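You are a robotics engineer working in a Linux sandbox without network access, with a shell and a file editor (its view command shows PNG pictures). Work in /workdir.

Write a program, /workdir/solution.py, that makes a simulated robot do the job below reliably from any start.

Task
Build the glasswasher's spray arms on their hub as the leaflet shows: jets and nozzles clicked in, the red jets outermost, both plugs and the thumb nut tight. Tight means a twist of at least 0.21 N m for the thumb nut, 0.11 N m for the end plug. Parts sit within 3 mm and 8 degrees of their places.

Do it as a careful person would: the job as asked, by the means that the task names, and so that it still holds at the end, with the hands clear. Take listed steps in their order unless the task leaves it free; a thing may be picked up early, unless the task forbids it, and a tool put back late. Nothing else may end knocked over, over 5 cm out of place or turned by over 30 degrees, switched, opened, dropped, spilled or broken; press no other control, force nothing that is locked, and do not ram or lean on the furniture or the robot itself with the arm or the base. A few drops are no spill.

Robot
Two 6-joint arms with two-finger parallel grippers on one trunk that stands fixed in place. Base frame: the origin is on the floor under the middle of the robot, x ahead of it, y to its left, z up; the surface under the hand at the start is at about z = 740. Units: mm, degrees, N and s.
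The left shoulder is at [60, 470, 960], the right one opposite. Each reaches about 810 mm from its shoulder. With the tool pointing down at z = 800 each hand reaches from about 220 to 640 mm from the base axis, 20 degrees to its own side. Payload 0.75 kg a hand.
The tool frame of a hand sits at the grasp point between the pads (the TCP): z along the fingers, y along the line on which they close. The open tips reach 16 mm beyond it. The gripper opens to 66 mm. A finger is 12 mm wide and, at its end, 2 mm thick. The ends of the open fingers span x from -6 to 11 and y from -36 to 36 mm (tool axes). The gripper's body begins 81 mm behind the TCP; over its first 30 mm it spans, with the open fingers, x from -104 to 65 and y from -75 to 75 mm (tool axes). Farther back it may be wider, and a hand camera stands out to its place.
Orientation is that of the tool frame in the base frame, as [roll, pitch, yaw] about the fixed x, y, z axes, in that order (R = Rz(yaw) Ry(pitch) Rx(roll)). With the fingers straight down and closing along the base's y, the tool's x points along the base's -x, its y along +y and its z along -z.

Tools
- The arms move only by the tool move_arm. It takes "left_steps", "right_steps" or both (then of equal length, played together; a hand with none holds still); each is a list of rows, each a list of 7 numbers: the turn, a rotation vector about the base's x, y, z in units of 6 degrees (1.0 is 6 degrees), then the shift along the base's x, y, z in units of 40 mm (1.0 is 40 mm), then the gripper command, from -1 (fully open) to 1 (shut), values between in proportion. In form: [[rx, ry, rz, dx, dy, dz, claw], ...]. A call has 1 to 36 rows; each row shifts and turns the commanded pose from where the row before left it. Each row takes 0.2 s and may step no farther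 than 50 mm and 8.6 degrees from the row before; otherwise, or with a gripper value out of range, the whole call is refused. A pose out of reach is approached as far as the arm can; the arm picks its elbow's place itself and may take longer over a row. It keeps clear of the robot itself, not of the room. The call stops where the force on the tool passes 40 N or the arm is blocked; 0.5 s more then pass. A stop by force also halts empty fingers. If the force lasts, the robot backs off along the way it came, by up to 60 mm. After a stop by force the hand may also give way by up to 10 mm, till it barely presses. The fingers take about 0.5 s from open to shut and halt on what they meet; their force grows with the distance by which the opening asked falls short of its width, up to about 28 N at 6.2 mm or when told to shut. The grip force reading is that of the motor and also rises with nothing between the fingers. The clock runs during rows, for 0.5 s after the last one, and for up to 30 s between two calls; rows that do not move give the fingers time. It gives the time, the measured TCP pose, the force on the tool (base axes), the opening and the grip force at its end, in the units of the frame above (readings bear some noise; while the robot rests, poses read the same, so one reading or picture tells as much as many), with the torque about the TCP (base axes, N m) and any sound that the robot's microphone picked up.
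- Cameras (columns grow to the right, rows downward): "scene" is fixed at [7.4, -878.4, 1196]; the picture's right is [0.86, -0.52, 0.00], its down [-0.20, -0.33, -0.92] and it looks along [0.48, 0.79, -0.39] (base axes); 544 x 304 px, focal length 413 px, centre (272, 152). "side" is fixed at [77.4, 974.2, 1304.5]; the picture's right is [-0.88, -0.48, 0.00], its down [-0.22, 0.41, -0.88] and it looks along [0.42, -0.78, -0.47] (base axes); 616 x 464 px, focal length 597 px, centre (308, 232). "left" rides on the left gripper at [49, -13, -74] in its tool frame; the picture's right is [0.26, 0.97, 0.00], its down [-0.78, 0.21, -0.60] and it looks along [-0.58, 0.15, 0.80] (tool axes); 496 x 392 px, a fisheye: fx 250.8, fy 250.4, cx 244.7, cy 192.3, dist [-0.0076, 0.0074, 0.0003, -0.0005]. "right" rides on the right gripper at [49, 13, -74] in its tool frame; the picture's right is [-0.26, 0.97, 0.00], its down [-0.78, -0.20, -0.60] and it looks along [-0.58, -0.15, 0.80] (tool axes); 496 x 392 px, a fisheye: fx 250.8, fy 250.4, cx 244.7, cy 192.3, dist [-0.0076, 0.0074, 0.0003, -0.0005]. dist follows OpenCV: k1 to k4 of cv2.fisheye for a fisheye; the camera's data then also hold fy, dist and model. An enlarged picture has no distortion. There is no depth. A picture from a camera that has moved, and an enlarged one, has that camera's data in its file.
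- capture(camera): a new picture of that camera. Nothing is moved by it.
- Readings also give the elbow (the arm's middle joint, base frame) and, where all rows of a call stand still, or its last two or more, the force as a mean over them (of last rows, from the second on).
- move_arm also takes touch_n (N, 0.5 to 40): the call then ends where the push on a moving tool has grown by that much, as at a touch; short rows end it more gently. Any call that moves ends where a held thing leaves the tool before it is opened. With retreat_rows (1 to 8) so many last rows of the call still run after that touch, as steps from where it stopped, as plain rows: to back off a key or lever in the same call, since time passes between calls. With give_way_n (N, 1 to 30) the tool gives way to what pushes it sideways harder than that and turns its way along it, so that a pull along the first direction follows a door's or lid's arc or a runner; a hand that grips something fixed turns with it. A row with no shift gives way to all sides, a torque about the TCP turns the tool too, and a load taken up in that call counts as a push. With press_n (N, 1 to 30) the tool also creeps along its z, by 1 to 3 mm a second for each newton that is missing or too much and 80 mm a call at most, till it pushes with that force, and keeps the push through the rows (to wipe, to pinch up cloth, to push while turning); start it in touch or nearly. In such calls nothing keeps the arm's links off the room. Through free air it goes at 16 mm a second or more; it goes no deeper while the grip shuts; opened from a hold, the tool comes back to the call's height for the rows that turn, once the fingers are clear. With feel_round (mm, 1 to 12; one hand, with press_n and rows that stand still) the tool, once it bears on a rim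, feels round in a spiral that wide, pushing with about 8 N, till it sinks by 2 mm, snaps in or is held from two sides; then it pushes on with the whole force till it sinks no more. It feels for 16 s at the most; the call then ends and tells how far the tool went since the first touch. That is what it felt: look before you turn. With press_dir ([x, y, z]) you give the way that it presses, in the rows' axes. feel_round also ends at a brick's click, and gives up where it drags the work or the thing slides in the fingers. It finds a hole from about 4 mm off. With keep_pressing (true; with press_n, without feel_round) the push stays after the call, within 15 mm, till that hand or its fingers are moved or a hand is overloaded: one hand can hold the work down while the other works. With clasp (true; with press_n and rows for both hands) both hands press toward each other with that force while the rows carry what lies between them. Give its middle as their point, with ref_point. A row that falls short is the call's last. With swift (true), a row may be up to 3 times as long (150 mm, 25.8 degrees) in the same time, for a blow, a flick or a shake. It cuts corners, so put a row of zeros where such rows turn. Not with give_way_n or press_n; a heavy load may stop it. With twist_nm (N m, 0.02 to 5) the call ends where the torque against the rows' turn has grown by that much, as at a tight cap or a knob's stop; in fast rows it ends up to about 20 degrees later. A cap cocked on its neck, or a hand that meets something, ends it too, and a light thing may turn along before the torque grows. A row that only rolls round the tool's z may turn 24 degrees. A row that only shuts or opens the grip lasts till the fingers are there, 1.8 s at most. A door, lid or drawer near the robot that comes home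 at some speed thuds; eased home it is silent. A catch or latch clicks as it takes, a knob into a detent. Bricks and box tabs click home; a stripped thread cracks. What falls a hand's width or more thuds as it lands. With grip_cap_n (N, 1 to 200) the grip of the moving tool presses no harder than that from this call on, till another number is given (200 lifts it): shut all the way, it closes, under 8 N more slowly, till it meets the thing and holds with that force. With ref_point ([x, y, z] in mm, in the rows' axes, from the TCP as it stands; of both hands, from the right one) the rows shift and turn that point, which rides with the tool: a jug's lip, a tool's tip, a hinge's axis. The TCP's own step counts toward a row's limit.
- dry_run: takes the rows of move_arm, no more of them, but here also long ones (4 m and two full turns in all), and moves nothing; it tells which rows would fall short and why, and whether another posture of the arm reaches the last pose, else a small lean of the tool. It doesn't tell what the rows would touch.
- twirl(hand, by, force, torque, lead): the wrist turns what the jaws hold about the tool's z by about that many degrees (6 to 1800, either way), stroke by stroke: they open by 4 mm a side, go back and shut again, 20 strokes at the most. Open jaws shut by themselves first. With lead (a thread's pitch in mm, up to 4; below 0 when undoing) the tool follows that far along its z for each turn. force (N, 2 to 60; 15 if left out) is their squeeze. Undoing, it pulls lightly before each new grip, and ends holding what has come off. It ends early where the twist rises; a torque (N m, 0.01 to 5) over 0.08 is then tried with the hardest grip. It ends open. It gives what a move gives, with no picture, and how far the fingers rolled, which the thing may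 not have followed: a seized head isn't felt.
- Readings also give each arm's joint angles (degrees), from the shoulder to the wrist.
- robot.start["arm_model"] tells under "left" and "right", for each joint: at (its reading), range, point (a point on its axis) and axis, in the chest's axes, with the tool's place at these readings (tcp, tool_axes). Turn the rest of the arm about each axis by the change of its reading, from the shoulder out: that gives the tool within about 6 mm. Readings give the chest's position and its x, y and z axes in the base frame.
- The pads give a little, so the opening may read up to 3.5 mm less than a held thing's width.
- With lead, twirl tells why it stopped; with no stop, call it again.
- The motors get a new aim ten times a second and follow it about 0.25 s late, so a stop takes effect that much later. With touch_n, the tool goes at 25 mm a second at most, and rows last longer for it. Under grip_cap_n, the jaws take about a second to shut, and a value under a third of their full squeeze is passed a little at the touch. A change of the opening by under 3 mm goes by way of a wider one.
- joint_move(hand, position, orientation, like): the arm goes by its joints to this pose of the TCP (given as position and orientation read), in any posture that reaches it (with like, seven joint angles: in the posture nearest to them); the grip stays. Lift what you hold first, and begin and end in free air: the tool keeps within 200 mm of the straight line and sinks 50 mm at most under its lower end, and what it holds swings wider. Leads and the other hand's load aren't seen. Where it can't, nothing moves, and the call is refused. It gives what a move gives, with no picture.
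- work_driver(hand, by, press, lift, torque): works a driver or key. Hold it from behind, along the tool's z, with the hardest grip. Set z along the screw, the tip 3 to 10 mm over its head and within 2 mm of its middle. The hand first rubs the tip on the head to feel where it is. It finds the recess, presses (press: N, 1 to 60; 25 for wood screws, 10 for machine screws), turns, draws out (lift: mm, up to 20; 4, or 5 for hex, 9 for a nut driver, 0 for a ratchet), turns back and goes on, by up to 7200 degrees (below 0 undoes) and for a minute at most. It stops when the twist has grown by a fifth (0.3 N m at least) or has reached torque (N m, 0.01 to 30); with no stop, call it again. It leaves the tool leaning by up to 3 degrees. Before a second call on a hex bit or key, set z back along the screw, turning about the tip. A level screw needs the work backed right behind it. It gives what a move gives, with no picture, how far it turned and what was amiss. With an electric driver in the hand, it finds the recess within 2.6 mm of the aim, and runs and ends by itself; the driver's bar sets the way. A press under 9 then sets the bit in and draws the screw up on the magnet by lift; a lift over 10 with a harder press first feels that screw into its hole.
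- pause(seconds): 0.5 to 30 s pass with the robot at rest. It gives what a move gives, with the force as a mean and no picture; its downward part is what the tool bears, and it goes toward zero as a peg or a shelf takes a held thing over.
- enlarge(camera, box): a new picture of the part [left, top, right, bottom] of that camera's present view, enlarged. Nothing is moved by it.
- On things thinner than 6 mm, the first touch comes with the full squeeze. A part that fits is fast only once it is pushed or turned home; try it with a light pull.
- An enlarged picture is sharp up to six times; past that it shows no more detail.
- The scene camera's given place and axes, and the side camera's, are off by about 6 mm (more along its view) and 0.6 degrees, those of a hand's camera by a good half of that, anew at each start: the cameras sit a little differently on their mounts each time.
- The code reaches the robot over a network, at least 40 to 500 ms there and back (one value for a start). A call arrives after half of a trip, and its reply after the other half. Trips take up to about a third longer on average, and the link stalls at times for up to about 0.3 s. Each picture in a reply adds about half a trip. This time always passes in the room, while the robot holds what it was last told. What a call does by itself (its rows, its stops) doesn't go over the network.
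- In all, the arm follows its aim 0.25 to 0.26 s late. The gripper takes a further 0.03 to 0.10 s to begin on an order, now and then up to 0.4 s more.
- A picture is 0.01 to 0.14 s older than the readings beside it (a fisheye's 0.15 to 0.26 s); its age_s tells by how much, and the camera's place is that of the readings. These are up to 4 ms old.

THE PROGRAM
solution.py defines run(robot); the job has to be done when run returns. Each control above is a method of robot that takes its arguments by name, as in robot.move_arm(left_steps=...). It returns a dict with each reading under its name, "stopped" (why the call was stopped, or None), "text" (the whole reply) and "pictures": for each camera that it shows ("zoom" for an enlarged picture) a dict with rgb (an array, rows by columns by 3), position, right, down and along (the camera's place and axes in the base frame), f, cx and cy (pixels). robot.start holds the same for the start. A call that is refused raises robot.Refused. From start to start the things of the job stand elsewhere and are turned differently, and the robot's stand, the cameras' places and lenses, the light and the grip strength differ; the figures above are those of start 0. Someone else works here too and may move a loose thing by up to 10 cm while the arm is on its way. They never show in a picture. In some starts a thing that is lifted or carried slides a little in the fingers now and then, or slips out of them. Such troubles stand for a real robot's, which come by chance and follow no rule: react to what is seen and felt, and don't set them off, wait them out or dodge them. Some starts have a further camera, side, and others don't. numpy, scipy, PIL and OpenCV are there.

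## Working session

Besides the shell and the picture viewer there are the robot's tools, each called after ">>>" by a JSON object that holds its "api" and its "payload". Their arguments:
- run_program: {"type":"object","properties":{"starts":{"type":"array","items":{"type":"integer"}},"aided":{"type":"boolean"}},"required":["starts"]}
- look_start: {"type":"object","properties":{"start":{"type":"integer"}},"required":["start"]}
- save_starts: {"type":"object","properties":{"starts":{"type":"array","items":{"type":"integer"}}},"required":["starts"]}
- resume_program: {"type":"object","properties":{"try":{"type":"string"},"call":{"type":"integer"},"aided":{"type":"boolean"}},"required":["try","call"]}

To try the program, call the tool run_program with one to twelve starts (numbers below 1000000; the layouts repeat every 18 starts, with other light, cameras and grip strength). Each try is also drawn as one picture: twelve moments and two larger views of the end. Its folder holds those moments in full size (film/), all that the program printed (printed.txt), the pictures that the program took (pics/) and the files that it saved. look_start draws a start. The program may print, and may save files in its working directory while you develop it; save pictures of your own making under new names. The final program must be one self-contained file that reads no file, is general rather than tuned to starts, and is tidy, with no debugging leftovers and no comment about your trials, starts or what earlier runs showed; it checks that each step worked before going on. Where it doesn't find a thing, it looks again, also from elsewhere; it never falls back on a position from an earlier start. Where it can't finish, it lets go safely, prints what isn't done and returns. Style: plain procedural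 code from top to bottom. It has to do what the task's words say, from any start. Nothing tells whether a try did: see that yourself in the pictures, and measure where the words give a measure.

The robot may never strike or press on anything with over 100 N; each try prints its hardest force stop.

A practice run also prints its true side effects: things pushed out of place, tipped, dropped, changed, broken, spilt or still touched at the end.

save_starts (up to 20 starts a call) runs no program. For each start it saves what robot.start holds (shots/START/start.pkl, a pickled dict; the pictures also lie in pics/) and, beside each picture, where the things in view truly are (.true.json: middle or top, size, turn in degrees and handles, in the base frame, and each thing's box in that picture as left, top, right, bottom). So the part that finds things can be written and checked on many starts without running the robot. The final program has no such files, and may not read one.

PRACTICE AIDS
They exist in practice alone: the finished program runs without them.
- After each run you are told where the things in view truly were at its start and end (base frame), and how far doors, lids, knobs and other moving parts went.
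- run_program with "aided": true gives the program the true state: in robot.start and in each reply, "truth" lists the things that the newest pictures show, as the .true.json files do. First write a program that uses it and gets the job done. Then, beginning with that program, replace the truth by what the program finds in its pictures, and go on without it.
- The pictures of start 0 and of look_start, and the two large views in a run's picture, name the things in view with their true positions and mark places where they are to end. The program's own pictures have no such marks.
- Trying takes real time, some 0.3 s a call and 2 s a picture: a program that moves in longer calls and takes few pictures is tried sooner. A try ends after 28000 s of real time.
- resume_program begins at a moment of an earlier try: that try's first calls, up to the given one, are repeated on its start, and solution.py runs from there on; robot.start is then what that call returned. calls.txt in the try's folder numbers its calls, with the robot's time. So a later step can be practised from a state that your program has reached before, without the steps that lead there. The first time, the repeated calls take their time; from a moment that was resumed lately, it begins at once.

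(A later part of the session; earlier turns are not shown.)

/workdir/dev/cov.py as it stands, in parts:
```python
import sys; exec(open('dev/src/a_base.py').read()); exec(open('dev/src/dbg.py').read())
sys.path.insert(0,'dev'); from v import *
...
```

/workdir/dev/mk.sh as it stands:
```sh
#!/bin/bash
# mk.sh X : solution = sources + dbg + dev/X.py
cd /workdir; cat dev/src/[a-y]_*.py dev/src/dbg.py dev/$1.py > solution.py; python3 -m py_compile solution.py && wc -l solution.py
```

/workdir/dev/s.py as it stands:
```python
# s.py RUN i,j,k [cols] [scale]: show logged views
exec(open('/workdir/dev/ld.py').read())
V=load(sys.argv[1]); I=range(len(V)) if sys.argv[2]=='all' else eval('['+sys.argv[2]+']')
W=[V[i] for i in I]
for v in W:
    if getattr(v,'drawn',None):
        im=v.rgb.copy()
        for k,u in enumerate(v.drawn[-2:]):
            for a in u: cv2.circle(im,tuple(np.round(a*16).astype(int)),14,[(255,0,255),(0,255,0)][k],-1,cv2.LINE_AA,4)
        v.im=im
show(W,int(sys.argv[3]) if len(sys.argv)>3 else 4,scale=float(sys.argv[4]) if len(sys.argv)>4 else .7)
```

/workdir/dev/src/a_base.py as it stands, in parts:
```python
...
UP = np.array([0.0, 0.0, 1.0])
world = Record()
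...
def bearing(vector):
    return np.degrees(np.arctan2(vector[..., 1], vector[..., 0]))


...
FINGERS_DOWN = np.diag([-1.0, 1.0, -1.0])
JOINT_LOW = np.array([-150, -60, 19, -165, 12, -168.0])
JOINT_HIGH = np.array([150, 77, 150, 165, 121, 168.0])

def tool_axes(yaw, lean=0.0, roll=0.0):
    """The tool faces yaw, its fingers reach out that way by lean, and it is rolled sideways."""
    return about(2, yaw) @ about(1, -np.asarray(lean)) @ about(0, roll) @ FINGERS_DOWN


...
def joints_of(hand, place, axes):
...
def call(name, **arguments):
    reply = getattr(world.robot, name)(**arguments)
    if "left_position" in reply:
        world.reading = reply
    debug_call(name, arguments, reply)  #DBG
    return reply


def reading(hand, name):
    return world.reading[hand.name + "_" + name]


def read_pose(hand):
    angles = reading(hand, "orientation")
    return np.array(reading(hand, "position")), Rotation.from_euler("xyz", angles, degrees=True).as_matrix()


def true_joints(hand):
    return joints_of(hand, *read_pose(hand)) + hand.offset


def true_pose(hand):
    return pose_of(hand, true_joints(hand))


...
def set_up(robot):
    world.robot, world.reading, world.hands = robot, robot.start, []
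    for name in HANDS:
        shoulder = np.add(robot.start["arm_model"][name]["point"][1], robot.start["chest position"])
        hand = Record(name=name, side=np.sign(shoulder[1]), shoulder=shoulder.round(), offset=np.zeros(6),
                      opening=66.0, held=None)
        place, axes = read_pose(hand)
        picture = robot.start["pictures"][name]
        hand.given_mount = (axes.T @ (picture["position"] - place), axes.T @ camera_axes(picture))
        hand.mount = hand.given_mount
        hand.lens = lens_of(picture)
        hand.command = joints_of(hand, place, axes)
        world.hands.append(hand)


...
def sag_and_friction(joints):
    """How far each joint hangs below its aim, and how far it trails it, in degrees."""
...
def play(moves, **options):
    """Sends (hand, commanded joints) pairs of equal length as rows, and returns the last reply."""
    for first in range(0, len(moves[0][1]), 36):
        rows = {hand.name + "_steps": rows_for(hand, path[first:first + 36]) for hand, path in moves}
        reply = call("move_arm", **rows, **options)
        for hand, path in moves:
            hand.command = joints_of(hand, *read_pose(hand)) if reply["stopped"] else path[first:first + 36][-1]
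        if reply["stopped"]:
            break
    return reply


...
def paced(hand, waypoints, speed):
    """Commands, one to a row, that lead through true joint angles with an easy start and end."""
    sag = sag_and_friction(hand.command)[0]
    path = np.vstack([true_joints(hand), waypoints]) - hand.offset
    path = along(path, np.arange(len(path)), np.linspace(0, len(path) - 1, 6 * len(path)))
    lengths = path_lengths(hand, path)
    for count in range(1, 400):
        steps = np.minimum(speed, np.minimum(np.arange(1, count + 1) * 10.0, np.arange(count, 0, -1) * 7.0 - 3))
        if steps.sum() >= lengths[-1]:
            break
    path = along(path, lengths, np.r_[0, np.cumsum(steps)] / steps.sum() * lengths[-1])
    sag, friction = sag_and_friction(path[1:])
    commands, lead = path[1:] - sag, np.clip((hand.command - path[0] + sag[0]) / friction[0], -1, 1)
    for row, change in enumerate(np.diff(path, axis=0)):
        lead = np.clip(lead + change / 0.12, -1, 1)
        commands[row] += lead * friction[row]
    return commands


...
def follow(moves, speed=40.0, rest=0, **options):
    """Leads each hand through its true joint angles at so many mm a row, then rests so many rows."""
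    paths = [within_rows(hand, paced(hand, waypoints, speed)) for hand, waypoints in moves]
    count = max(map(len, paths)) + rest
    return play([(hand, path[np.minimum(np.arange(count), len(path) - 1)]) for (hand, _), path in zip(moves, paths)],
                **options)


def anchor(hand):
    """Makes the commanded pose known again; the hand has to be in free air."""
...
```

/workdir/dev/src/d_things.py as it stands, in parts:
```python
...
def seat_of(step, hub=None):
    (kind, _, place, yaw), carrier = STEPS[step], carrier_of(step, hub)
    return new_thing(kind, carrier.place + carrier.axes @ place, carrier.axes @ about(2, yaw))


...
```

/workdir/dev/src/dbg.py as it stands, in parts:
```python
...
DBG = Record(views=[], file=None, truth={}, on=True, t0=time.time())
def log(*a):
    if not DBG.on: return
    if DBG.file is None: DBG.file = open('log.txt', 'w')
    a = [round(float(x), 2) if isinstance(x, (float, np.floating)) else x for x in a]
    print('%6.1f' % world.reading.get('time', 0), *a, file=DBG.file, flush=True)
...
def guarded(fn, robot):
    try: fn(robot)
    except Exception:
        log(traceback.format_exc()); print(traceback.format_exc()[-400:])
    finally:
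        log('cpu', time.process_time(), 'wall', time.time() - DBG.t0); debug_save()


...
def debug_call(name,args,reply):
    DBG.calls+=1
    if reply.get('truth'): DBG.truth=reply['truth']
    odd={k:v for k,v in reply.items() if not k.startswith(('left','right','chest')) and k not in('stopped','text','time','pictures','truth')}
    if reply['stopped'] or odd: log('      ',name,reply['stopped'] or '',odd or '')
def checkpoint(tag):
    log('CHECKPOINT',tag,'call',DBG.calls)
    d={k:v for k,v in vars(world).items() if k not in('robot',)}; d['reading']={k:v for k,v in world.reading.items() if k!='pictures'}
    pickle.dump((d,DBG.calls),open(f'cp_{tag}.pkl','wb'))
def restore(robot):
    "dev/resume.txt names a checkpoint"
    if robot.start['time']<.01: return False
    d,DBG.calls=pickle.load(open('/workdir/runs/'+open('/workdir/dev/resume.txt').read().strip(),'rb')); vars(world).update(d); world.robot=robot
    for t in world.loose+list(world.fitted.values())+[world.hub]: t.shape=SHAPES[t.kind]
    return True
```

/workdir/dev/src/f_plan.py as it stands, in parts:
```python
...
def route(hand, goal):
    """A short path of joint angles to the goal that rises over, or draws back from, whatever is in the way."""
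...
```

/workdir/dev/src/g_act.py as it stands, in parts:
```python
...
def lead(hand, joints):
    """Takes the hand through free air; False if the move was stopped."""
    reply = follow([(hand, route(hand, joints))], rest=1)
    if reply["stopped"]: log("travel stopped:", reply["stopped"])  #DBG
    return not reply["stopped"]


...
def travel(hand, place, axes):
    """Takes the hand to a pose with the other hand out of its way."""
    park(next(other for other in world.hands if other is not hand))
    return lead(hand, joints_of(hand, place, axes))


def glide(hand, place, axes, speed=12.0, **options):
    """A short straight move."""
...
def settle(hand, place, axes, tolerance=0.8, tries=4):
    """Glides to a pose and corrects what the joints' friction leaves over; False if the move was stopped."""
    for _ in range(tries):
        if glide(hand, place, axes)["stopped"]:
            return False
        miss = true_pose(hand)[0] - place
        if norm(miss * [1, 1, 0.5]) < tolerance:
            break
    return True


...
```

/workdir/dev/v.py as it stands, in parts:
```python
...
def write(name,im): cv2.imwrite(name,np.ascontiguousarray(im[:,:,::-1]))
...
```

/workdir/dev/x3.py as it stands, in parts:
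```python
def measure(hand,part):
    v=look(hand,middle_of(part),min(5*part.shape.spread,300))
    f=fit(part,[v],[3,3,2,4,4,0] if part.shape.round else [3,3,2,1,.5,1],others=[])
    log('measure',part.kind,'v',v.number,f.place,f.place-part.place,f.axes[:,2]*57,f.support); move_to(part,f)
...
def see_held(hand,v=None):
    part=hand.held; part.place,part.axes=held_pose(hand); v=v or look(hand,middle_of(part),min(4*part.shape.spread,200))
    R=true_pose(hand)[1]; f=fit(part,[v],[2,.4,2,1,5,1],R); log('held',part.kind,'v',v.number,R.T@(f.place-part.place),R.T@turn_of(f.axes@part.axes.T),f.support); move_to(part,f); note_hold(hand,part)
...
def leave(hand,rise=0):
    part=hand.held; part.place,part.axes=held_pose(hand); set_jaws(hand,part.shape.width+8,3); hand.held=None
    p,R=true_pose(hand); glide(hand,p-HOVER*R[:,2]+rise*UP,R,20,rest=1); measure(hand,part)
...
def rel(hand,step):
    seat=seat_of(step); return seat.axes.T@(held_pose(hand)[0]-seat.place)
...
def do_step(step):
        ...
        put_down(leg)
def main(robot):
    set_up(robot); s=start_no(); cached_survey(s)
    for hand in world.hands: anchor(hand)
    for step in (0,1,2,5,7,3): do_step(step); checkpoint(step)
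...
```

```bash
cd /workdir && cut -c1-190 runs/017_start3/log.txt
```

```text
   1.5 STEP 0 scrap screen [ 547.7 -325.5  743.3] right lean 30.0 cost 1.4 [324.   0.] 324.0 [451.2  24.3 750.8] True cpu 0.02
   9.4        enlarge  {'1.09 times; it has an f, cx and cy of its own': ''}
   9.4 measure scrap screen v 0 [ 548.6 -326.1  742.7] [ 0.9 -0.6 -0.5] [ 1.3 -0.2 57. ] 0.62
  11.1    glide [1.5 0.5 1.9] [ 0.  -0.2  0. ] F [-4.3 -1.4  0.4]
  11.9    glide [ 0.7 -0.4  1. ] [ 0.1 -0.4 -0.4] F [1.4 0.1 2.1]
  13.3 grip 46.0 32.6
  14.5    glide [-0.1 -0.2 -0.9] [ 0.1  0.1 -0.2] F [-0.2  0.3 -2.9]
  19.1        enlarge  {'1.10 times; it has an f, cx and cy of its own': ''}
  19.1 held scrap screen v 1 [ 0.9  0.7 -1.2] [-0.1 -0.9  0.1] 0.6
  19.1        enlarge  {'1.33 times; it has an f, cx and cy of its own': ''}
  19.1        enlarge  {'1.06 times; it has an f, cx and cy of its own': ''}
  19.1 carrier hub v 2 [450.7  24.4 741.8] [-0.5  0.1  0.9] [-0.  -0.2  0.3] 0.38
  20.7    glide [ 0.  -1.6 -3.4] [-0.6  0.3 -0.1] F [-4.2 -5.3 -1.7]
  21.4    glide [-0.7 -1.3 -2.6] [-0.5  0.5 -0. ] F [ 0.9  1.7 -3. ]
  22.2    glide [-1.6 -1.3 -6.3] [-0.5  0.6  0.1] F [ 5.4  5.6 -0.8]
  23.2    glide [-0.4 -1.9 -3.8] [-0.6  0.2  0.1] F [-0.2 -0.6 -2.5]
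  24.4    glide [-0.8 -1.2 -2.4] [-0.6  0.4  0.2] F [0.9 1.1 1.6]
  25.3    glide [-1.8 -2.3 -5.8] [-0.8  0.5  0.1] F [ 4.   3.2 -2.3]
  26.3    glide [-1.3 -1.6 -4.6] [-0.4  0.6 -0.3] F [-0.5 -0.6 -3. ]
  27.3    glide [-0.6 -0.5 -1. ] [-0.3  0.3 -0.3] F [ 0.9  2.2 -2.4]
  27.3 CHECKPOINT in0 call 21
  30.1    glide [ 0.1 -0.3  2.6] [0.1 0.3 0.1] F [-0.1 -1.   5. ]
  30.1   at [-0.2  0.   2.6]
  33.0    glide [-1.7 -1.9 -2.4] [-0.2  0.5  0.1] F [ 4.1  4.1 -2.7]
  33.0        enlarge  {'1.09 times; it has an f, cx and cy of its own': ''}
  33.0 measure scrap screen v 4 [450.8  24.2 753.9] [ 0.2  0.1 -0.5] [-0.1 -0.5 57. ] 0.6
  33.0 RESULT 0 scrap screen [-0.2 -0.2  2.2]
  34.1 CHECKPOINT 0 call 26
  34.1 STEP 1 bearing ring [524.3 444.1 748.1] left lean 22.5 cost 2.02 [48.  0.] 216.0 [450.5  24.4 795.8] True cpu 0.02
  42.5        enlarge  {'2.19 times; it has an f, cx and cy of its own': ''}
  42.5 measure bearing ring v 5 [524.5 444.3 747.9] [ 0.1  0.2 -0.1] [ 0.  -0.1 57. ] 0.66
  44.2    glide [ 1.5 -0.5  3. ] [ 0.1 -0.4  0.3] F [-2.9 -0.5  1.3]
  45.0    glide [ 0.6 -0.4  0.5] [-0.2 -0.1  0.2] F [-1.3  0.5  1.3]
  46.4 grip 37.7 33.3
  47.6    glide [-1.5  0.7  0.5] [0.1 0.4 0.1] F [ 1.3 -0.6 -2.9]
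  47.6 route tight [10.2 24.4 40.  40.  40.  40.  40.  40.  40.  40.  40.  40.  40.  40.  40.  40.  40.  40.  40.  40.  40.  40.  40.  40.  40.  40.  40.  34.1 33.4 38.2 22.3  6.2]
  52.2        enlarge  {'2.06 times; it has an f, cx and cy of its own': ''}
  52.2 held bearing ring v 6 [-0.6  0.9  0.2] [-0.1  1.   0. ] 0.66
  52.2        enlarge  {'1.19 times; it has an f, cx and cy of its own': ''}
  52.2        enlarge  {'1.08 times; it has an f, cx and cy of its own': ''}
  52.2 carrier hub v 7 [451.9  24.5 741.5] [ 1.2  0.1 -0.2] [-0.2  0.3 -0.3] 0.69
  54.0    glide [-1.2  1.4 -2.9] [ 0.6  0.6 -0.2] F [ 4.  -5.2 -0.3]
  54.9    glide [-0.7  1.8 -2.7] [0.5 0.3 0. ] F [ 2.8 -3.  -2.3]
  55.7    glide [-0.7  1.  -1.1] [0.2 0.5 0.1] F [ 0.1 -0.9 -1.7]
  56.5    glide [ 0.6  0.5 -0.7] [0.  0.  0.2] F [ 2.9 -2.6 -0.3]
  57.6    glide [-1.  1. -1.] [ 0.4  0.3 -0. ] F [ 0.2 -0.6  1. ]
  58.4    glide [-1.2  0.5 -1.7] [ 0.3  0.3 -0.1] F [ 0.2 -1.   1. ]
  59.3    glide [-1.8  1.3 -2.4] [0.3 0.5 0.2] F [-0.5 -0.3 -1.5]
  60.2    glide [ 1.  -1.3  2.8] [-0.  -0.1 -0.2] F [ 0.9 -0.3 -1.1]
  60.2 CHECKPOINT in1 call 45
  62.4    glide [ 0.4 -0.1  1.7] [-0.2 -0.2  0.1] F [ 1.5 -1.4  2.8]
  62.4   at [-0.2 -0.4  1.7]
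  65.3    glide [-0.6  0.5 -3. ] [0.4 0.5 0.1] F [ 4.  -4.6 -1.6]
  65.3        enlarge  {'2.24 times; it has an f, cx and cy of its own': ''}
  65.3 measure bearing ring v 9 [452.2  24.1 796.6] [-0.1 -0.5 -0.6] [-2.   1.9 56.9] 0.52
  65.3 RESULT 1 bearing ring [-0.7 -0.2  1.1]
  66.3 CHECKPOINT 1 call 50
  66.3 STEP 2 wash arm [486.9 311.1 747.9] left lean 15.0 cost 0.51 [0. 0.] 180.0 [451.9  24.8 807.5] True cpu 0.01
  69.5        enlarge  {'1.09 times; it has an f, cx and cy of its own': ''}
  69.5 measure wash arm v 10 [487.8 311.6 747.8] [ 0.9  0.6 -0. ] [ 0.   0.2 57. ] 0.86
  71.2    glide [1.6 0.5 2.3] [0.1 0.1 0.3] F [-3.1  1.2  1. ]
  72.0    glide [ 0.1  1.5 -0.1] [ 0.2 -0.1 -0.2] F [ 0.8 -0.1  1.1]
  72.8    glide [-0.2  0.3  0.4] [-0.2  0.3  0.4] F [-2.4  1.2  0.9]
  74.2 grip 45.8 32.6
  75.3    glide [-3.  -0.2 -3.2] [ 0.1  0.9 -0.1] F [ 2.7 -1.8 -5.5]
  75.3 route tight [ 7.7 20.9 34.  37.5 40.  40.  40.  40.  40.  40.  40.  40.  40.  40.  40.  40.  40.  40.  40.  40.  40.  37.4 36.9 39.8 40.  37.3 27.5 10.3]
  79.5        enlarge  {'1.09 times; it has an f, cx and cy of its own': ''}
  79.5 held wash arm v 11 [-0.7  0.4  0.1] [ 0.6 -0.9  0.3] 0.79
  79.5        enlarge  {'1.23 times; it has an f, cx and cy of its own': ''}
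  79.5        enlarge  {'1.08 times; it has an f, cx and cy of its own': ''}
  79.5 carrier hub v 12 [451.7  24.1 741.9] [-0.1 -0.5  0.3] [-0.  0. -0.] 0.53
  81.2    glide [-1.2  2.5 -5.3] [1.  0.5 0. ] F [ 5.3 -4.9 -3. ]
  82.2    glide [-0.8  1.2 -2.3] [0.6 0.5 0. ] F [-1.8  1.7 -6.1]
  83.1    glide [-1.9  1.4 -5.7] [ 0.7  0.5 -0. ] F [ 4.8 -5.9 -3.6]
  84.1    glide [-1.3  0.  -1.5] [ 0.3  0.2 -0.5] F [-1.4  2.6 -5.9]
  85.3    glide [-1.5  1.1 -4.8] [ 0.4  0.6 -0.2] F [ 0.   1.1 -0.5]
  86.4    glide [ 0.5  1.2 -0.4] [ 0.5  0.2 -0.1] F [ 0.8 -0.3 -4.1]
  87.1    glide [-0.7  2.1 -4.6] [0.6 0.5 0.1] F [ 5.3 -5.  -3.5]
  88.1    glide [-0.8  1.1 -1.9] [ 0.3  0.6 -0.1] F [-0.6  1.8 -4. ]
  88.1 CHECKPOINT in2 call 69
  89.9    glide [-0.5 -0.6 -0.1] [-0.   0.1 -0. ] F [ 2.8 -2.5  0.7]
  89.9   at [-0.5  0.6 -0.1]
  93.7    glide [-0.   1.5 -1.8] [ 0.4  0.2 -0.4] F [ 4.9 -4.4 -2.1]
  93.7        enlarge  {'1.09 times; it has an f, cx and cy of its own': ''}
  93.7 measure wash arm v 14 [451.6  24.3 807.6] [ 0.4  0.6 -0.1] [ 0.2  0.1 57. ] 0.7
  93.7 RESULT 2 wash arm [ 0.   0.2 -0.3]
  94.7 CHECKPOINT 2 call 74
  94.7 STEP 5 red jet [ 414. -136.  740.] right lean 37.5 cost 3.2 [348.   0.] 144.0 [439.7 135.7 821. ] True cpu 0.05
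 103.9        enlarge  {'5.19 times; it has an f, cx and cy of its own': ''}
 103.9 measure red jet v 15 [ 415.5 -135.8  741. ] [1.5 0.2 1. ] [ 0.1 -0.2 57. ] 0.77
 105.7    glide [1.4 1.2 2.2] [ 0.3 -0.3 -0.4] F [-2.1 -2.6  1.1]
 106.4    glide [0.5 0.6 0.9] [-0.   0.   0.1] F [0.1 0.4 0.9]
 107.8 grip 16.4 33.0
 109.0    glide [ 0.  -0.2  1.4] [ 0.   0.2 -0.5] F [ 2.5  2.4 -2.9]
 113.2        enlarge  {'5.60 times; it has an f, cx and cy of its own': ''}
 113.2 held red jet v 16 [ 1.   0.4 -0.4] [ 0.6  0.4 -0.5] 0.61
 113.2        enlarge  {'1.27 times; it has an f, cx and cy of its own': ''}
 113.2 carrier wash arm v 17 [450.8  24.6 807.9] [-0.8  0.3  0.3] [0.2 0.4 0.3] 0.77
 114.5    glide [-1.4 -1.1 -2.1] [-0.8  0.1  0. ] F [-1.2 -1.5  0.1]
 115.5    glide [-0.5 -1.3  0.5] [-0.7  0.2  0.2] F [-1.9 -3.5 -1.5]
 116.5    glide [-0.2 -0.3 -0.3] [-0.3  0.2  0. ] F [5.6 7.7 0.1]
 116.5 CHECKPOINT in5 call 87
 117.5    glide [-0.8 -0.3  0.5] [-0.2  0.2  0.1] F [-0.8  1.1  1.9]
 117.5   at [ 0.3 -1.   0.5]
 119.7        move_arm  {'heard': 'snap'}
 119.7   press 4 [-0.6 -0.4 -4.1] [-2.1, -2.8, 4.8]
 121.9   press 8 [-0.9  2.4 -4.5] [-2.4, -3.6, 6.2]
 124.0   press 12 [-1.   5.9 -5. ] [-3.3, -6.1, 12.1]
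 126.2   press 18 [-1.4  8.5 -6.8] [-6.0, -9.8, 17.2]
 126.2        enlarge  {'5.59 times; it has an f, cx and cy of its own': ''}
 126.2 held red jet v 18 [ 0.   0.1 -0.5] [ 0.2  4.  -0.2] 0.52
 126.2   at [-1.2  8.3 -6.5]
 129.3    glide [ -4.3   3.4 -28.5] [ 0.5 -0.4  0.9] F [ 6.  10.   0.2]
 129.3        enlarge  {'5.60 times; it has an f, cx and cy of its own': ''}
 129.3 measure red jet v 19 [436.1 138.2 817.4] [-10.3   0.2   2.1] [-0.6  0.9 57. ] 0.44
 129.3 RESULT 5 red jet [-2.6 -1.9 -4.5]
 130.3 CHECKPOINT 5 call 97
 130.3 STEP 7 blue jet [ 664. -280.  740.] right lean 30.0 cost 1.95 [12.  0.] 108.0 [445.5  72.3 821.6] True cpu 0.08
 130.3 route tight [-1.7 15.6 23.4 32.1 33.8 40.  40.  40.  40.  37.4 40.  40.  40.  40.  40.  40.  40.  40.  40.  40.  40.  40.  40.  40.  40.  40.  40.  40.  34.1]
 135.2        enlarge  {'5.31 times; it has an f, cx and cy of its own': ''}
 135.2 measure blue jet v 20 [ 665.  -278.6  739.7] [ 1.   1.4 -0.3] [-0.  -0.2 57. ] 0.78
 137.0    glide [-0. -0.  1.] [-0.2  0.3  0.1] F [-5.4 -1.9  1.4]
 138.3 grip 16.4 32.5
 139.5    glide [-1.  -0.6 -3. ] [-0.2  0.6  0. ] F [ 4.8  2.4 -2.9]
 144.1        enlarge  {'5.60 times; it has an f, cx and cy of its own': ''}
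 144.1 held blue jet v 21 [-0.1 -0.2  0.1] [-0.1  0.1  0. ] 0.61
 144.1        enlarge  {'1.34 times; it has an f, cx and cy of its own': ''}
 144.1 carrier wash arm v 22 [451.3  23.5 808.2] [ 0.5 -1.1  0.3] [-0.3 -0.2  0.8] 0.6
 145.4    glide [-1.3 -0.8 -0.6] [-0.1  0.4  0. ] F [0.6 0.7 1.8]
 146.2    glide [-1.1  0.1 -1. ] [-0.   0.3 -0. ] F [-3.9 -7.   0.4]
 147.0    glide [-0.6  0.2  1.3] [-0.   0.3 -0.1] F [-2.6 -6.7 -0.9]
 147.8    glide [-0.6  0.3  1.1] [-0.   0.3 -0.1] F [ 2.5  3.8 -0.4]
 147.8 CHECKPOINT in7 call 109
 148.9        move_arm  {'heard': 'snap'}
 148.9    glide [-1.2  0.2 -0.7] [0.  0.2 0.2] F [1.3 2.6 4.1]
 148.9   at [-0.4 -1.2 -0.7]
 151.1   press 4 [-0.5 -0.1 -1.7] [2.1, 4.4, 8.6]
 153.3   press 8 [-0.8  1.4 -2.3] [1.4, 1.4, 10.5]
 155.5   press 12 [-1.   3.5 -2.3] [-1.9, -3.6, 11.3]
 157.6   press 18 [-1.3  5.4 -3. ] [-3.3, -6.2, 17.8]
 157.6        enlarge  {'5.60 times; it has an f, cx and cy of its own': ''}
 157.6 held blue jet v 23 [ 0.3  0.1 -1.1] [ 0.7  3.  -0.4] 0.55
 157.6   at [-1.2  4.6 -2.2]
 160.9    glide [ -0.8  -4.5 -30.3] [-0.5  0.2  0. ] F [ 3.7  5.8 -1.4]
 160.9        enlarge  {'5.57 times; it has an f, cx and cy of its own': ''}
 160.9 measure blue jet v 24 [444.1  71.1 821.6] [-5.6 -1.9  2.3] [ 0.2 -0.3 57. ] 0.67
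 160.9 RESULT 7 blue jet [-0.  -1.2  0. ]
 161.9 CHECKPOINT 7 call 119
 161.9 STEP 3 end plug [ 288. -104.  740.] left lean 22.5 cost 0.63 [276.   0.] 60.0 [430.9 184.3 819.5] True cpu 0.06
 161.9 route tight [ 2.6  9.8 12.4 14.5 19.9 32.7 34.3 35.2 40.  40.  40.  40.  40.  40.  40.  40.  40.  40.  40.  40.  40.  40.  40.  40.  40.  40.  40.  40.  40.  40.  40.  40.  40.  40.  
 40.  40.  40.  40.  40.  40. ]
 173.4        enlarge  {'3.99 times; it has an f, cx and cy of its own': ''}
 173.4 measure end plug v 25 [ 287.8 -102.6  741.7] [-0.2  1.4  1.7] [-0.3  1.9 57. ] 0.66
 175.2    glide [-1.1 -0.8  1. ] [ 0.2 -0.1 -0.2] F [-2.1  4.9  1.6]
 175.9    glide [-2.2  0.5 -1.9] [ 0.2  0.1 -0.3] F [-0.3  0.   0.6]
 176.7    glide [-0.7 -0.3  0.8] [ 0.2 -0.1 -0.2] F [-1.7  3.1 -0.3]
 178.1 grip 23.4 33.3
 179.3    glide [ 0.3  1.2 -2.4] [ 0.2 -0.   0.3] F [ 2.2 -5.2 -2.1]
 182.9        enlarge  {'3.80 times; it has an f, cx and cy of its own': ''}
 182.9 held end plug v 26 [-0.9  0.8  0. ] [ 0.2  0.8 -0.1] 0.51
 182.9        enlarge  {'1.35 times; it has an f, cx and cy of its own': ''}
 182.9 carrier wash arm v 27 [451.5  23.7 808.1] [ 0.2  0.2 -0.1] [-0.6  0.   1.7] 0.7
 184.4    glide [-1.2 -0.9 -0.4] [ 0.2  0.3 -0. ] F [0.9 0.2 0.9]
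 185.2    glide [-0.7  0.6 -0.9] [0.4 0.1 0.2] F [ 1.4 -2.  -0.6]
 185.9    glide [-1.  -0.2 -0.9] [0.  0.3 0.1] F [ 2.4 -2.2 -1.5]
 186.7    glide [-0.5  0.3 -0.6] [ 0.4  0.1 -0.2] F [ 2.6 -2.6 -2. ]
 186.7 CHECKPOINT in3 call 134
 187.9    glide [1.7 1.8 2.6] [-0.2 -0.1  0.5] F [-0.7  2.5  4.1]
 187.9   at [-1.4  2.   2.7]
 190.1   press 3 [-2.1  1.9  0.9] [-1.3, 1.6, 3.7]
 192.3   press 8 [-2.   4.3 -0.2] [-1.4, 3.4, 9.3]
 192.3        enlarge  {'3.82 times; it has an f, cx and cy of its own': ''}
 192.3 held end plug v 28 [ 0.3 -0.2 -0.5] [ 0.3  3.  -0.2] 0.5
 192.3   at [-2.   3.8  0.1]
 196.3    glide [-1.2 -0.7 -6.5] [0.2 0.3 0.1] F [ 3.  -2.3 -1.3]
 196.3        enlarge  {'3.91 times; it has an f, cx and cy of its own': ''}
 196.3 measure end plug v 29 [431.5 185.6 822. ] [ 1.8 -0.9  4.1] [ 7.  -1.  56.6] 0.44
 196.3 RESULT 3 end plug [-0.8  5.4  4.2]
 197.3 CHECKPOINT 3 call 142
 197.3 cpu 4.82 wall 275.58
```

```bash
cd /workdir && sed -i "s/if not k.startswith(('left','right','chest')) and/if not k.startswith(('left','right','chest')) and 'times;' not in k and/" dev/src/dbg.py && grep -v "enlarge\|glide" runs/017_start12/log.txt | cut -c1-170; python3 dev/s.py 017_start3 0,1,2,3,6,7,11,12,15,16,17,19 4 0.7
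```

```text
   1.7 STEP 0 scrap screen [ 556.  -225.5  742.4] left lean -172.5 cost inf [0. 0.] 0.0 [500.  145.  751.1] True cpu 0.09
   1.7 CHECKPOINT 0 call 2
   1.7 STEP 1 bearing ring [680.  541.8 748. ] left lean 22.5 cost 3.99 [0. 0.] 240.0 [500.  145.  795.1] True cpu 0.02
  11.1 measure bearing ring v 0 [680.6 542.8 747.6] [ 0.5  1.1 -0.4] [-0.2  0.1 57. ] 0.66
  19.2 grip 41.9 28.7
  20.5 route tight [-4.9 10.7 26.7 36.2 40.  40.  40.  40.  40.  40.  40.  40.  40.  40.  40.  40.  40.  40.  40.  40.  40.  40.  40.  40.  38.1 31.7 30.8 35.1 20.5  5.9]
  24.9 held bearing ring v 1 [ 0.  -0.3  2.2] [ 0.1  2.1 -0.1] 0.24
  24.9 carrier hub v 2 [500.3 145.3 741.4] [0.3 0.3 0.3] [ 0.1  0.1 -0. ] 0.71
  34.1 CHECKPOINT in1 call 20
  36.2   at [-0.5  0.4  2.8]
  39.2 measure bearing ring v 4 [500.7 145.3 795.8] [ 0.7  0.6 -2.5] [-1.8  0.6 57. ] 0.61
  39.2 RESULT 1 bearing ring [ 0.1 -0.4  0.4]
  40.5 CHECKPOINT 1 call 25
  40.5 STEP 2 wash arm [505.  393.9 747.5] left lean 7.5 cost 0.37 [180.   0.] 180.0 [500.4 145.2 807.4] True cpu 0.01
  43.6 measure wash arm v 5 [503.2 380.  747.7] [ -1.9 -13.9   0.2] [ 0.1 -0.3 57. ] 0.89
  51.4 grip 0.0 22.4
  52.4 route tight [ 1.  13.1 25.  40.  40.  40.  40.  40.  40.  40.  40.  40.  40.  40.  40.  40.  40.  40.  37.5 35.2 35.6 39.1 40.  40.  40.  40.  40.  30.2 13.9 -2.2]
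  57.0 held wash arm v 6 [ 0.1  0.  -0. ] [ 0.1  0.2 -0. ] 0.07
  57.0 carrier hub v 7 [500.7 144.3 741. ] [ 0.4 -1.  -0.4] [ 0.  0. -0.] 0.99
  65.1 CHECKPOINT in2 call 44
  67.2   at [-18.2   3.7  14.2]
  70.4 measure wash arm v 9 [506.6 126.7 825.7] [9.7 0.7 4.6] [-1.3  2.5 56.9] 0.38
  70.4 RESULT 2 wash arm [-17.4  -6.   18.8]
  71.7 CHECKPOINT 2 call 49
  71.7 STEP 5 red jet [336.  18. 740.] left lean 15.0 cost 0.69 [300.   0.] 228.0 [498.8  15.7 843.8] True cpu 0.06
  75.3 measure red jet v 10 [338.   18.  740.4] [ 2.  -0.   0.4] [-0.   0.1 57. ] 0.86
  80.7 grip 16.6 29.4
  84.9 held red jet v 11 [ 2.4  0.2 -2.4] [ 0.5  3.5 -0.2] 0.44
  84.9 carrier wash arm v 12 [505.  127.9 824.3] [-1.7  1.1 -1.4] [ 0.3 -0.1 -1. ] 0.16
  89.6 CHECKPOINT in5 call 63
  90.7   at [ 1.   1.3 -0.3]
  93.0   press 4 [  1.1   1.1 -24.2] [0.3, -0.8, 1.5]
  95.3   press 8 [  1.5   1.1 -51.6] [2.0, -0.7, 2.2]
  97.6   press 12 [  3.4   2.6 -93. ] [-0.1, 1.8, 1.5]
  99.9   press 18 [  -3.    -5.  -101.5] [-5.7, 6.9, 16.1]
  99.9 held red jet v 13 [0.1 0.5 0.6] [-0.1  8.   0.1] 0.64
  99.9   at [  -2.7   -5.4 -102.1]
 102.8        move_arm stopped in row 2 (left hand): the force on the tool passed its limit at 45 N (the readings are from after the stop); the commanded pose is now the 
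 102.8 measure red jet v 14 [501.8  10.6 740. ] [-0.8  0.7 -0.1] [ 0.3 -0.6 57. ] 0.75
 102.8 RESULT 5 red jet [  -2.    -4.5 -102.1]
 104.2        joint_move  {'stops so far': '1, the hardest at 45 N'}
 104.2 CHECKPOINT 5 call 73
 104.2 STEP 7 blue jet [396.  40. 740.] left lean 15.0 cost 0.54 [312.   0.] 240.0 [500.5  80.6 839.5] True cpu 0.22
 104.2 route tight [-20.8 -15.5   0.8  19.3  27.8  32.9  33.9]
 106.9        move_arm  {'stops so far': '1, the hardest at 45 N'}
 106.9 measure blue jet v 15 [397.8  41.  740.7] [1.8 1.  0.7] [-0.1  0.1 57. ] 0.87
 109.0        move_arm  {'stops so far': '1, the hardest at 45 N'}
 109.9        move_arm  {'stops so far': '1, the hardest at 45 N'}
 111.2        move_arm  {'stops so far': '1, the hardest at 45 N'}
 111.2 grip 16.6 28.6
 112.5        move_arm  {'stops so far': '1, the hardest at 45 N'}
 115.5        move_arm  {'stops so far': '1, the hardest at 45 N'}
 115.5 held blue jet v 16 [ 2.2  0.2 -1.6] [ 0.6  3.6 -0.2] 0.48
 115.5 carrier wash arm v 17 [505.1 128.8 822.4] [ 0.1  1.  -2. ] [ 0.1 -0.   0.7] 0.17
 117.5        move_arm  {'stops so far': '1, the hardest at 45 N'}
 118.4        move_arm  {'stops so far': '1, the hardest at 45 N'}
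 119.3        move_arm  {'stops so far': '1, the hardest at 45 N'}
 120.3        move_arm  {'stops so far': '1, the hardest at 45 N'}
 120.3 CHECKPOINT in7 call 86
 121.4        move_arm  {'stops so far': '1, the hardest at 45 N'}
 121.4   at [-0.1  0.5 -1.2]
 123.7        move_arm  {'stops so far': '1, the hardest at 45 N'}
 123.7   press 4 [  0.3   1.2 -25.8] [-0.2, 0.1, 1.2]
 126.0        move_arm  {'stops so far': '1, the hardest at 45 N'}
 126.0   press 8 [ -0.2   0.  -36.2] [-5.0, 3.7, 12.5]
 128.4        move_arm  {'stops so far': '1, the hardest at 45 N'}
 128.4   press 12 [ -0.2  -0.1 -36.2] [-5.1, 4.8, 13.2]
 130.7        move_arm  {'stops so far': '1, the hardest at 45 N'}
 130.7   press 18 [ -0.4  -1.  -35.9] [-11.9, 9.0, 18.9]
 130.7 held blue jet v 18 [-2.3  0.6  2. ] [-0.2 -3.6  0. ] 0.68
 130.7   at [ -1.3  -3.8 -37.1]
 132.6        move_arm  {'stops so far': '1, the hardest at 45 N'}
 134.3        move_arm  {'stops so far': '1, the hardest at 45 N'}
 134.3 measure blue jet v 19 [505.7  73.1 801.4] [-0.1 -5.4  0.9] [-8.3  1.1 56.4] 0.13
 134.3 RESULT 7 blue jet [ -6.8  -4.1 -36.4]
 135.6        joint_move  {'stops so far': '1, the hardest at 45 N'}
 135.6 CHECKPOINT 7 call 96
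 135.6 STEP 3 end plug [ 576. -350.  740.] right lean 15.0 cost 0.35 [12.  0.] 324.0 [492.9 -32.2 839.4] True cpu 0.04
 135.6 route tight [-13.1   8.2  40.   40.   40.   40.   40.   40.   40.   40.   40.   40.   40.   40.   40.   40.   40.   40.   40.   40.   40.   40.   40.   40.   40.  
 140.5        move_arm  {'stops so far': '1, the hardest at 45 N'}
 144.2        move_arm  {'stops so far': '1, the hardest at 45 N'}
 144.2 measure end plug v 20 [ 567.  -351.2  739.8] [-9.  -1.2 -0.2] [-7.2  0.4 56.5] 0.49
 146.3        move_arm  {'stops so far': '1, the hardest at 45 N'}
 147.2        move_arm  {'stops so far': '1, the hardest at 45 N'}
 148.7        move_arm  {'stops so far': '1, the hardest at 45 N'}
 148.7 grip 0.0 22.6
 150.0        move_arm  {'stops so far': '1, the hardest at 45 N'}
 153.8        move_arm  {'stops so far': '1, the hardest at 45 N'}
 153.8 held end plug v 21 [-5.3 -0.2 -2.2] [ 0.1 -0.7 -0. ] 0.08
 153.8 carrier wash arm v 22 [505.9 129.2 822.7] [0.8 0.4 0.4] [-0.1 -0.   0.2] 0.16
 155.8        move_arm  {'stops so far': '1, the hardest at 45 N'}
 156.9        move_arm  {'stops so far': '1, the hardest at 45 N'}
 158.0        move_arm  {'stops so far': '1, the hardest at 45 N'}
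 159.0        move_arm  {'stops so far': '1, the hardest at 45 N'}
 159.0 CHECKPOINT in3 call 110
 160.1        move_arm  {'stops so far': '1, the hardest at 45 N'}
 160.1   at [-1.9  1.5 -1.2]
 162.4        move_arm  {'stops so far': '1, the hardest at 45 N'}
 162.4   press 3 [ -2.4   1.7 -24.1] [0.5, 0.6, 1.2]
 164.7        move_arm  {'stops so far': '1, the hardest at 45 N'}
 164.7   press 8 [ -2.3   2.  -51.4] [0.1, 0.6, 0.6]
 164.7 held end plug v 23 [ 4.1 -0.1  0.6] [ 0.1  0.9 -0. ] 0.15
 164.7   at [ -5.6   4.1 -53. ]
 166.5        move_arm  {'stops so far': '1, the hardest at 45 N'}
 168.2        move_arm  {'stops so far': '1, the hardest at 45 N'}
 168.2 measure end plug v 24 [489.6 -43.4 783.9] [-1.5 -4.3 -3.4] [ 1.6  0.4 57. ] 0.27
 168.2 RESULT 3 end plug [ -9.8   5.5 -56.5]
 169.5        joint_move  {'stops so far': '1, the hardest at 45 N'}
 169.5 CHECKPOINT 3 call 118
 169.5 cpu 4.12 wall 182.91
```

View /workdir/dev/o.png

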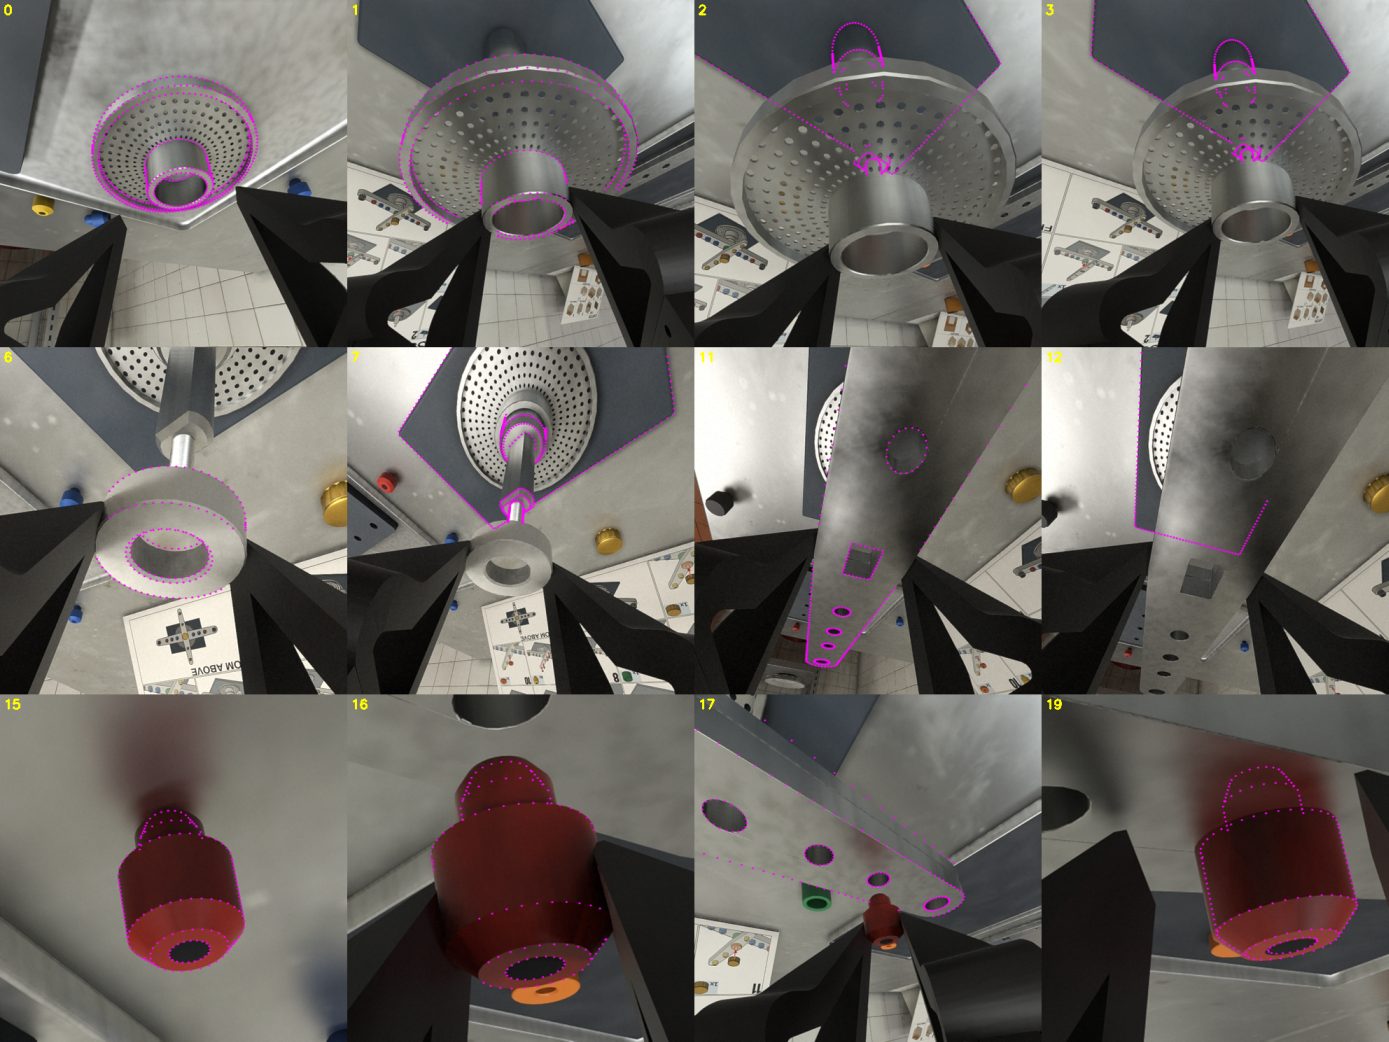

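```bash
cd /workdir && sed -i "s/'times;' not in k and/'times;' not in k and 'so far' not in k and/" dev/src/dbg.py && awk '$1>10 && $1<21 || $1>43 && $1<53' runs/017_start12/log.txt | cut -c1-150; python3 dev/s.py 017_start12 0,1,5,20 4 0.7
```

```text
  11.1        enlarge  {'2.21 times; it has an f, cx and cy of its own': ''}
  11.1 measure bearing ring v 0 [680.6 542.8 747.6] [ 0.5  1.1 -0.4] [-0.2  0.1 57. ] 0.66
  13.2    glide [-0.4 -0.5  0. ] [ 0.1  0.1 -0.4] F [-6.2 -0.5  1.2]
  19.2 grip 41.9 28.7
  20.5    glide [ -4.9   0.4 -12.8] [ 0.1  1.8 -0.3] F [ 7.9  2.4 -7.9]
  20.5 route tight [-4.9 10.7 26.7 36.2 40.  40.  40.  40.  40.  40.  40.  40.  40.  40.  40.  40.  40.  40.  40.  40.  40.  40.  40.  40.  38.1 31.7 
  43.6        enlarge  {'1.09 times; it has an f, cx and cy of its own': ''}
  43.6 measure wash arm v 5 [503.2 380.  747.7] [ -1.9 -13.9   0.2] [ 0.1 -0.3 57. ] 0.89
  45.7    glide [ 6.7  1.5 13.5] [-0.4 -1.4 -0. ] F [-7.8  3.7 19. ]
  47.0    glide [ 6.6  1.5 13.6] [-0.5 -1.5  0.3] F [-3.7  2.5 18.8]
  48.3    glide [ 6.6  1.4 13.7] [-0.2 -1.5  0.5] F [-4.3  2.1 18.5]
  49.6    glide [ 6.9  1.2 13.7] [-0.5 -1.6 -0.1] F [-3.8  3.5 18.9]
  51.4 grip 0.0 22.4
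  52.4    glide [ 0.3 -0.6  1.8] [-0.2 -0.   0.2] F [ 4.2 -0.8 -1.2]
  52.4 route tight [ 1.  13.1 25.  40.  40.  40.  40.  40.  40.  40.  40.  40.  40.  40.  40.  40.  40.  40.  37.5 35.2 35.6 39.1 40.  40.  40.  40.  
```

View /workdir/dev/o.png

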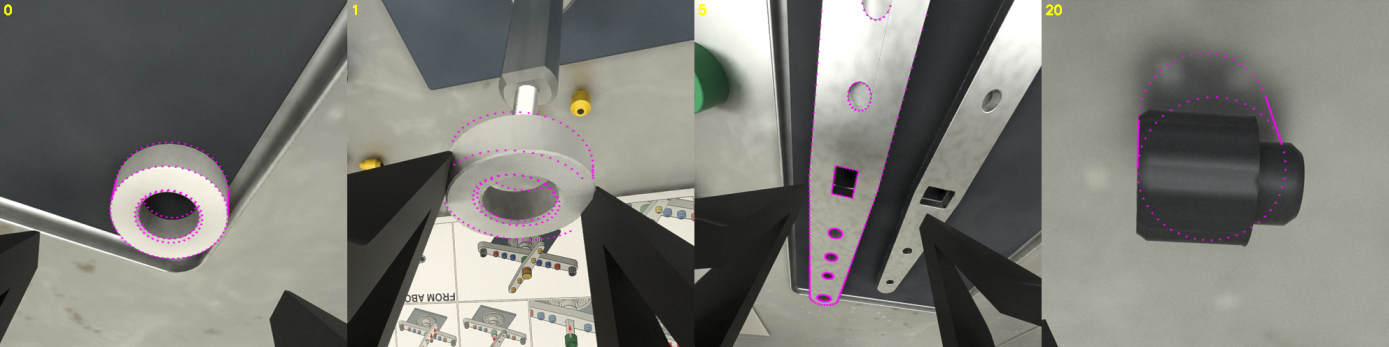

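```bash
cd /workdir
python3 - <<'E'
import re
p='dev/src/a_base.py'; s=open(p).read()
s=s.replace("JOINT_LOW = np.array([-150, -60, 19, -165, 12, -168.0])","JOINT_LOW = np.array([-150, -60, 15, -165, 9, -168.0])").replace("JOINT_HIGH = np.array([150, 77,","JOINT_HIGH = np.array([150, 81,")
s=s.replace("""        if reply["stopped"]:
            break
    return reply
""","""            debug_lag(hand, reply, options)  #DBG
        if reply["stopped"]:
            break
    return reply
""")
s=s.replace("opening=66.0, held=None)","opening=66.0, held=None, bias=np.zeros(6))")
s=s.replace("""    sag = sag_and_friction(hand.command)[0]
    path = np.vstack([true""","""    path = np.vstack([true""")
s=s.replace("""    sag, friction = sag_and_friction(path[1:])
""","""    sag, friction = sag_and_friction(path[1:])
    sag += hand.bias
""")
open(p,'w').write(s)
p='dev/src/g_act.py'; s=open(p).read()
s=s.replace("""    reply = follow([(hand, route(hand, joints))], rest=1)
""","""    hand.bias = np.zeros(6)
    reply = follow([(hand, route(hand, joints))], rest=1)
""")
s=s.replace("""        miss = true_pose(hand)[0] - place
""","""        miss = true_pose(hand)[0] - place
        hand.bias = np.clip(hand.bias + 0.7 * (true_joints(hand) - joints_of(hand, place, axes)), -1, 1)
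""")
open(p,'w').write(s)
p='dev/src/dbg.py'; s=open(p).read()
s+='''DBG.extra=[]
def debug_lag(hand,reply,options):
    if not options and not reply['stopped']: DBG.extra.append(dict(hand=hand.name,cmd=hand.command.copy(),q=joints_of(hand,*read_pose(hand)),F=reading(hand,'force'),M=reading(hand,'moment'),t=reply['time'],held=getattr(hand.held,'kind',None),bias=hand.bias.copy()))
'''
s=s.replace("""    return True
""","""    for h in world.hands: h.bias=getattr(h,'bias',np.zeros(6))
    return True
""")
open(p,'w').write(s)
s=open('dev/x3.py').read()
s=s[:s.index('def main')]+'''
def screw(hand,step,lean,torque,lead):
    part=world.fitted[step]; seat=seat_of(step); az=bearing(seat.place-hand.shoulder); R=tool_axes(az,lean); hand.opening=part.shape.width+20
    def pose():
        seat=seat_of(step); h=(part.place-seat.place)@UP
        return seat.place+(h+part.shape.height-8)*UP-(16.4-4.5)*R[:,2]
    travel(hand,pose()+35*UP,R); measure(hand,part); log('rel',part.place-seat.place)
    hand.opening=part.shape.width+8; settle(hand,pose()+20*UP,R,.7); settle(hand,pose(),R,.7)
    for k in range(4):
        r=call('twirl',hand=hand.name,by=360,force=15,torque=torque,lead=lead); log(r['text'][:r['text'].index('time')] if k else r['text']); log('  tcp',true_pose(hand)[0]-pose(),true_joints(hand)); measure(hand,part); log('rel',part.place-seat.place)
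        if 'twist' in r['text'] and 'ris' in r['text']: break
    anchor(hand); p,R=true_pose(hand); glide(hand,p+35*UP,R,rest=1); measure(hand,part); log('rel',part.place-seat.place)
def insert(hand,step):
    p,R,up,depth=world.cur; part=hand.held
    for d in (6,4,2,0,-2): glide(hand,p+d*up,R,6); log('  at',d,rel(hand,step))
    see_held(hand); log('  at',rel(hand,step))
    leave(hand); seat=seat_of(step); log('RESULT',step,part.kind,seat.axes.T@(part.place-seat.place)); world.loose=[t for t in world.loose if t is not part]; world.fitted[step]=part
def main(robot):
    restore(robot); hand=world.hands[0]; insert(hand,3); checkpoint('p3'); screw(hand,3,0,.2,1.5); checkpoint('s3'); do_step(4); checkpoint('p4'); screw(world.hands[1],4,10,.2,1.5); checkpoint('s4')
def run(robot): guarded(main,robot)
'''
open('dev/x4.py','w').write(s)
E
echo 017_start3/cp_in3.pkl > dev/resume.txt; sed -n 132,137p runs/017_start3/calls.txt | cut -c1-100; dev/mk.sh x4
```

```text
132 185.2 s move_arm
133 185.9 s move_arm
134 186.7 s move_arm
135 187.9 s move_arm
136 190.1 s move_arm
137 192.3 s move_arm
1435 solution.py
```

>>> {"api": "resume_program", "payload": {"try": "017_start3", "call": 134, "aided": true}}

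```text
start 3: the program ran to its end; ended at 322 s after 64 calls; force stops 0; side effects: none; picture: runs/018_start3/film.png
truly, at the start (base frame, mm): spray arm hub middle [457.0, 28.0, 816.0], turned -83.0 degrees; scrap screen middle [555.0, -320.0, 757.0], turned -90.0 degrees; bearing ring middle [526.0, 448.0, 754.0], turned 5.0 degrees; wash arm middle [490.0, 315.0, 759.0], turned 0.0 degrees; spacer sleeve middle [565.0, 181.0, 753.0], turned -173.0 degrees; rinse arm middle [479.0, 596.0, 748.0], turned 90.0 degrees; thrust washer middle [634.0, 374.0, 752.0], turned -97.0 degrees; thumb nut middle [635.0, 63.0, 750.0], turned -61.0 degrees; wash jet middle [532.0, -417.0, 749.0], turned 133.0 degrees; wash jet middle [671.0, -273.0, 751.0], turned 140.0 degrees; wash jet middle [523.0, -129.0, 751.0], turned -150.0 degrees; wash jet middle [281.0, -341.0, 751.0], turned 102.0 degrees; drive jet middle [438.0, -439.0, 751.0], turned 24.0 degrees; drive jet middle [421.0, -132.0, 751.0], turned 73.0 degrees; end plug middle [294.0, -101.0, 756.0], turned 71.0 degrees; end plug middle [312.0, -186.0, 760.0], turned -100.0 degrees
truly, at the end (base frame, mm): spray arm hub middle [457.0, 28.0, 816.0], turned -83.0 degrees; scrap screen middle [457.0, 28.0, 766.0], turned 12.0 degrees; bearing ring middle [457.0, 28.0, 801.0], turned -89.0 degrees; wash arm middle [457.0, 28.0, 818.0], turned -85.0 degrees; spacer sleeve middle [565.0, 181.0, 753.0], turned -173.0 degrees; rinse arm middle [479.0, 596.0, 748.0], turned 90.0 degrees; thrust washer middle [634.0, 374.0, 752.0], turned -96.0 degrees; thumb nut middle [635.0, 63.0, 750.0], turned -61.0 degrees; wash jet middle [532.0, -417.0, 749.0], turned 133.0 degrees; wash jet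 middle [453.0, 76.0, 833.0], turned 63.0 degrees; wash jet middle [523.0, -129.0, 751.0], turned -150.0 degrees; wash jet middle [281.0, -341.0, 751.0], turned 102.0 degrees; drive jet middle [438.0, -439.0, 751.0], turned 24.0 degrees; drive jet middle [444.0, 141.0, 836.0], turned -146.0 degrees; end plug middle [544.0, 80.0, 753.0], turned 103.0 degrees; end plug middle [471.0, -133.0, 837.0], turned 10.0 degrees
```

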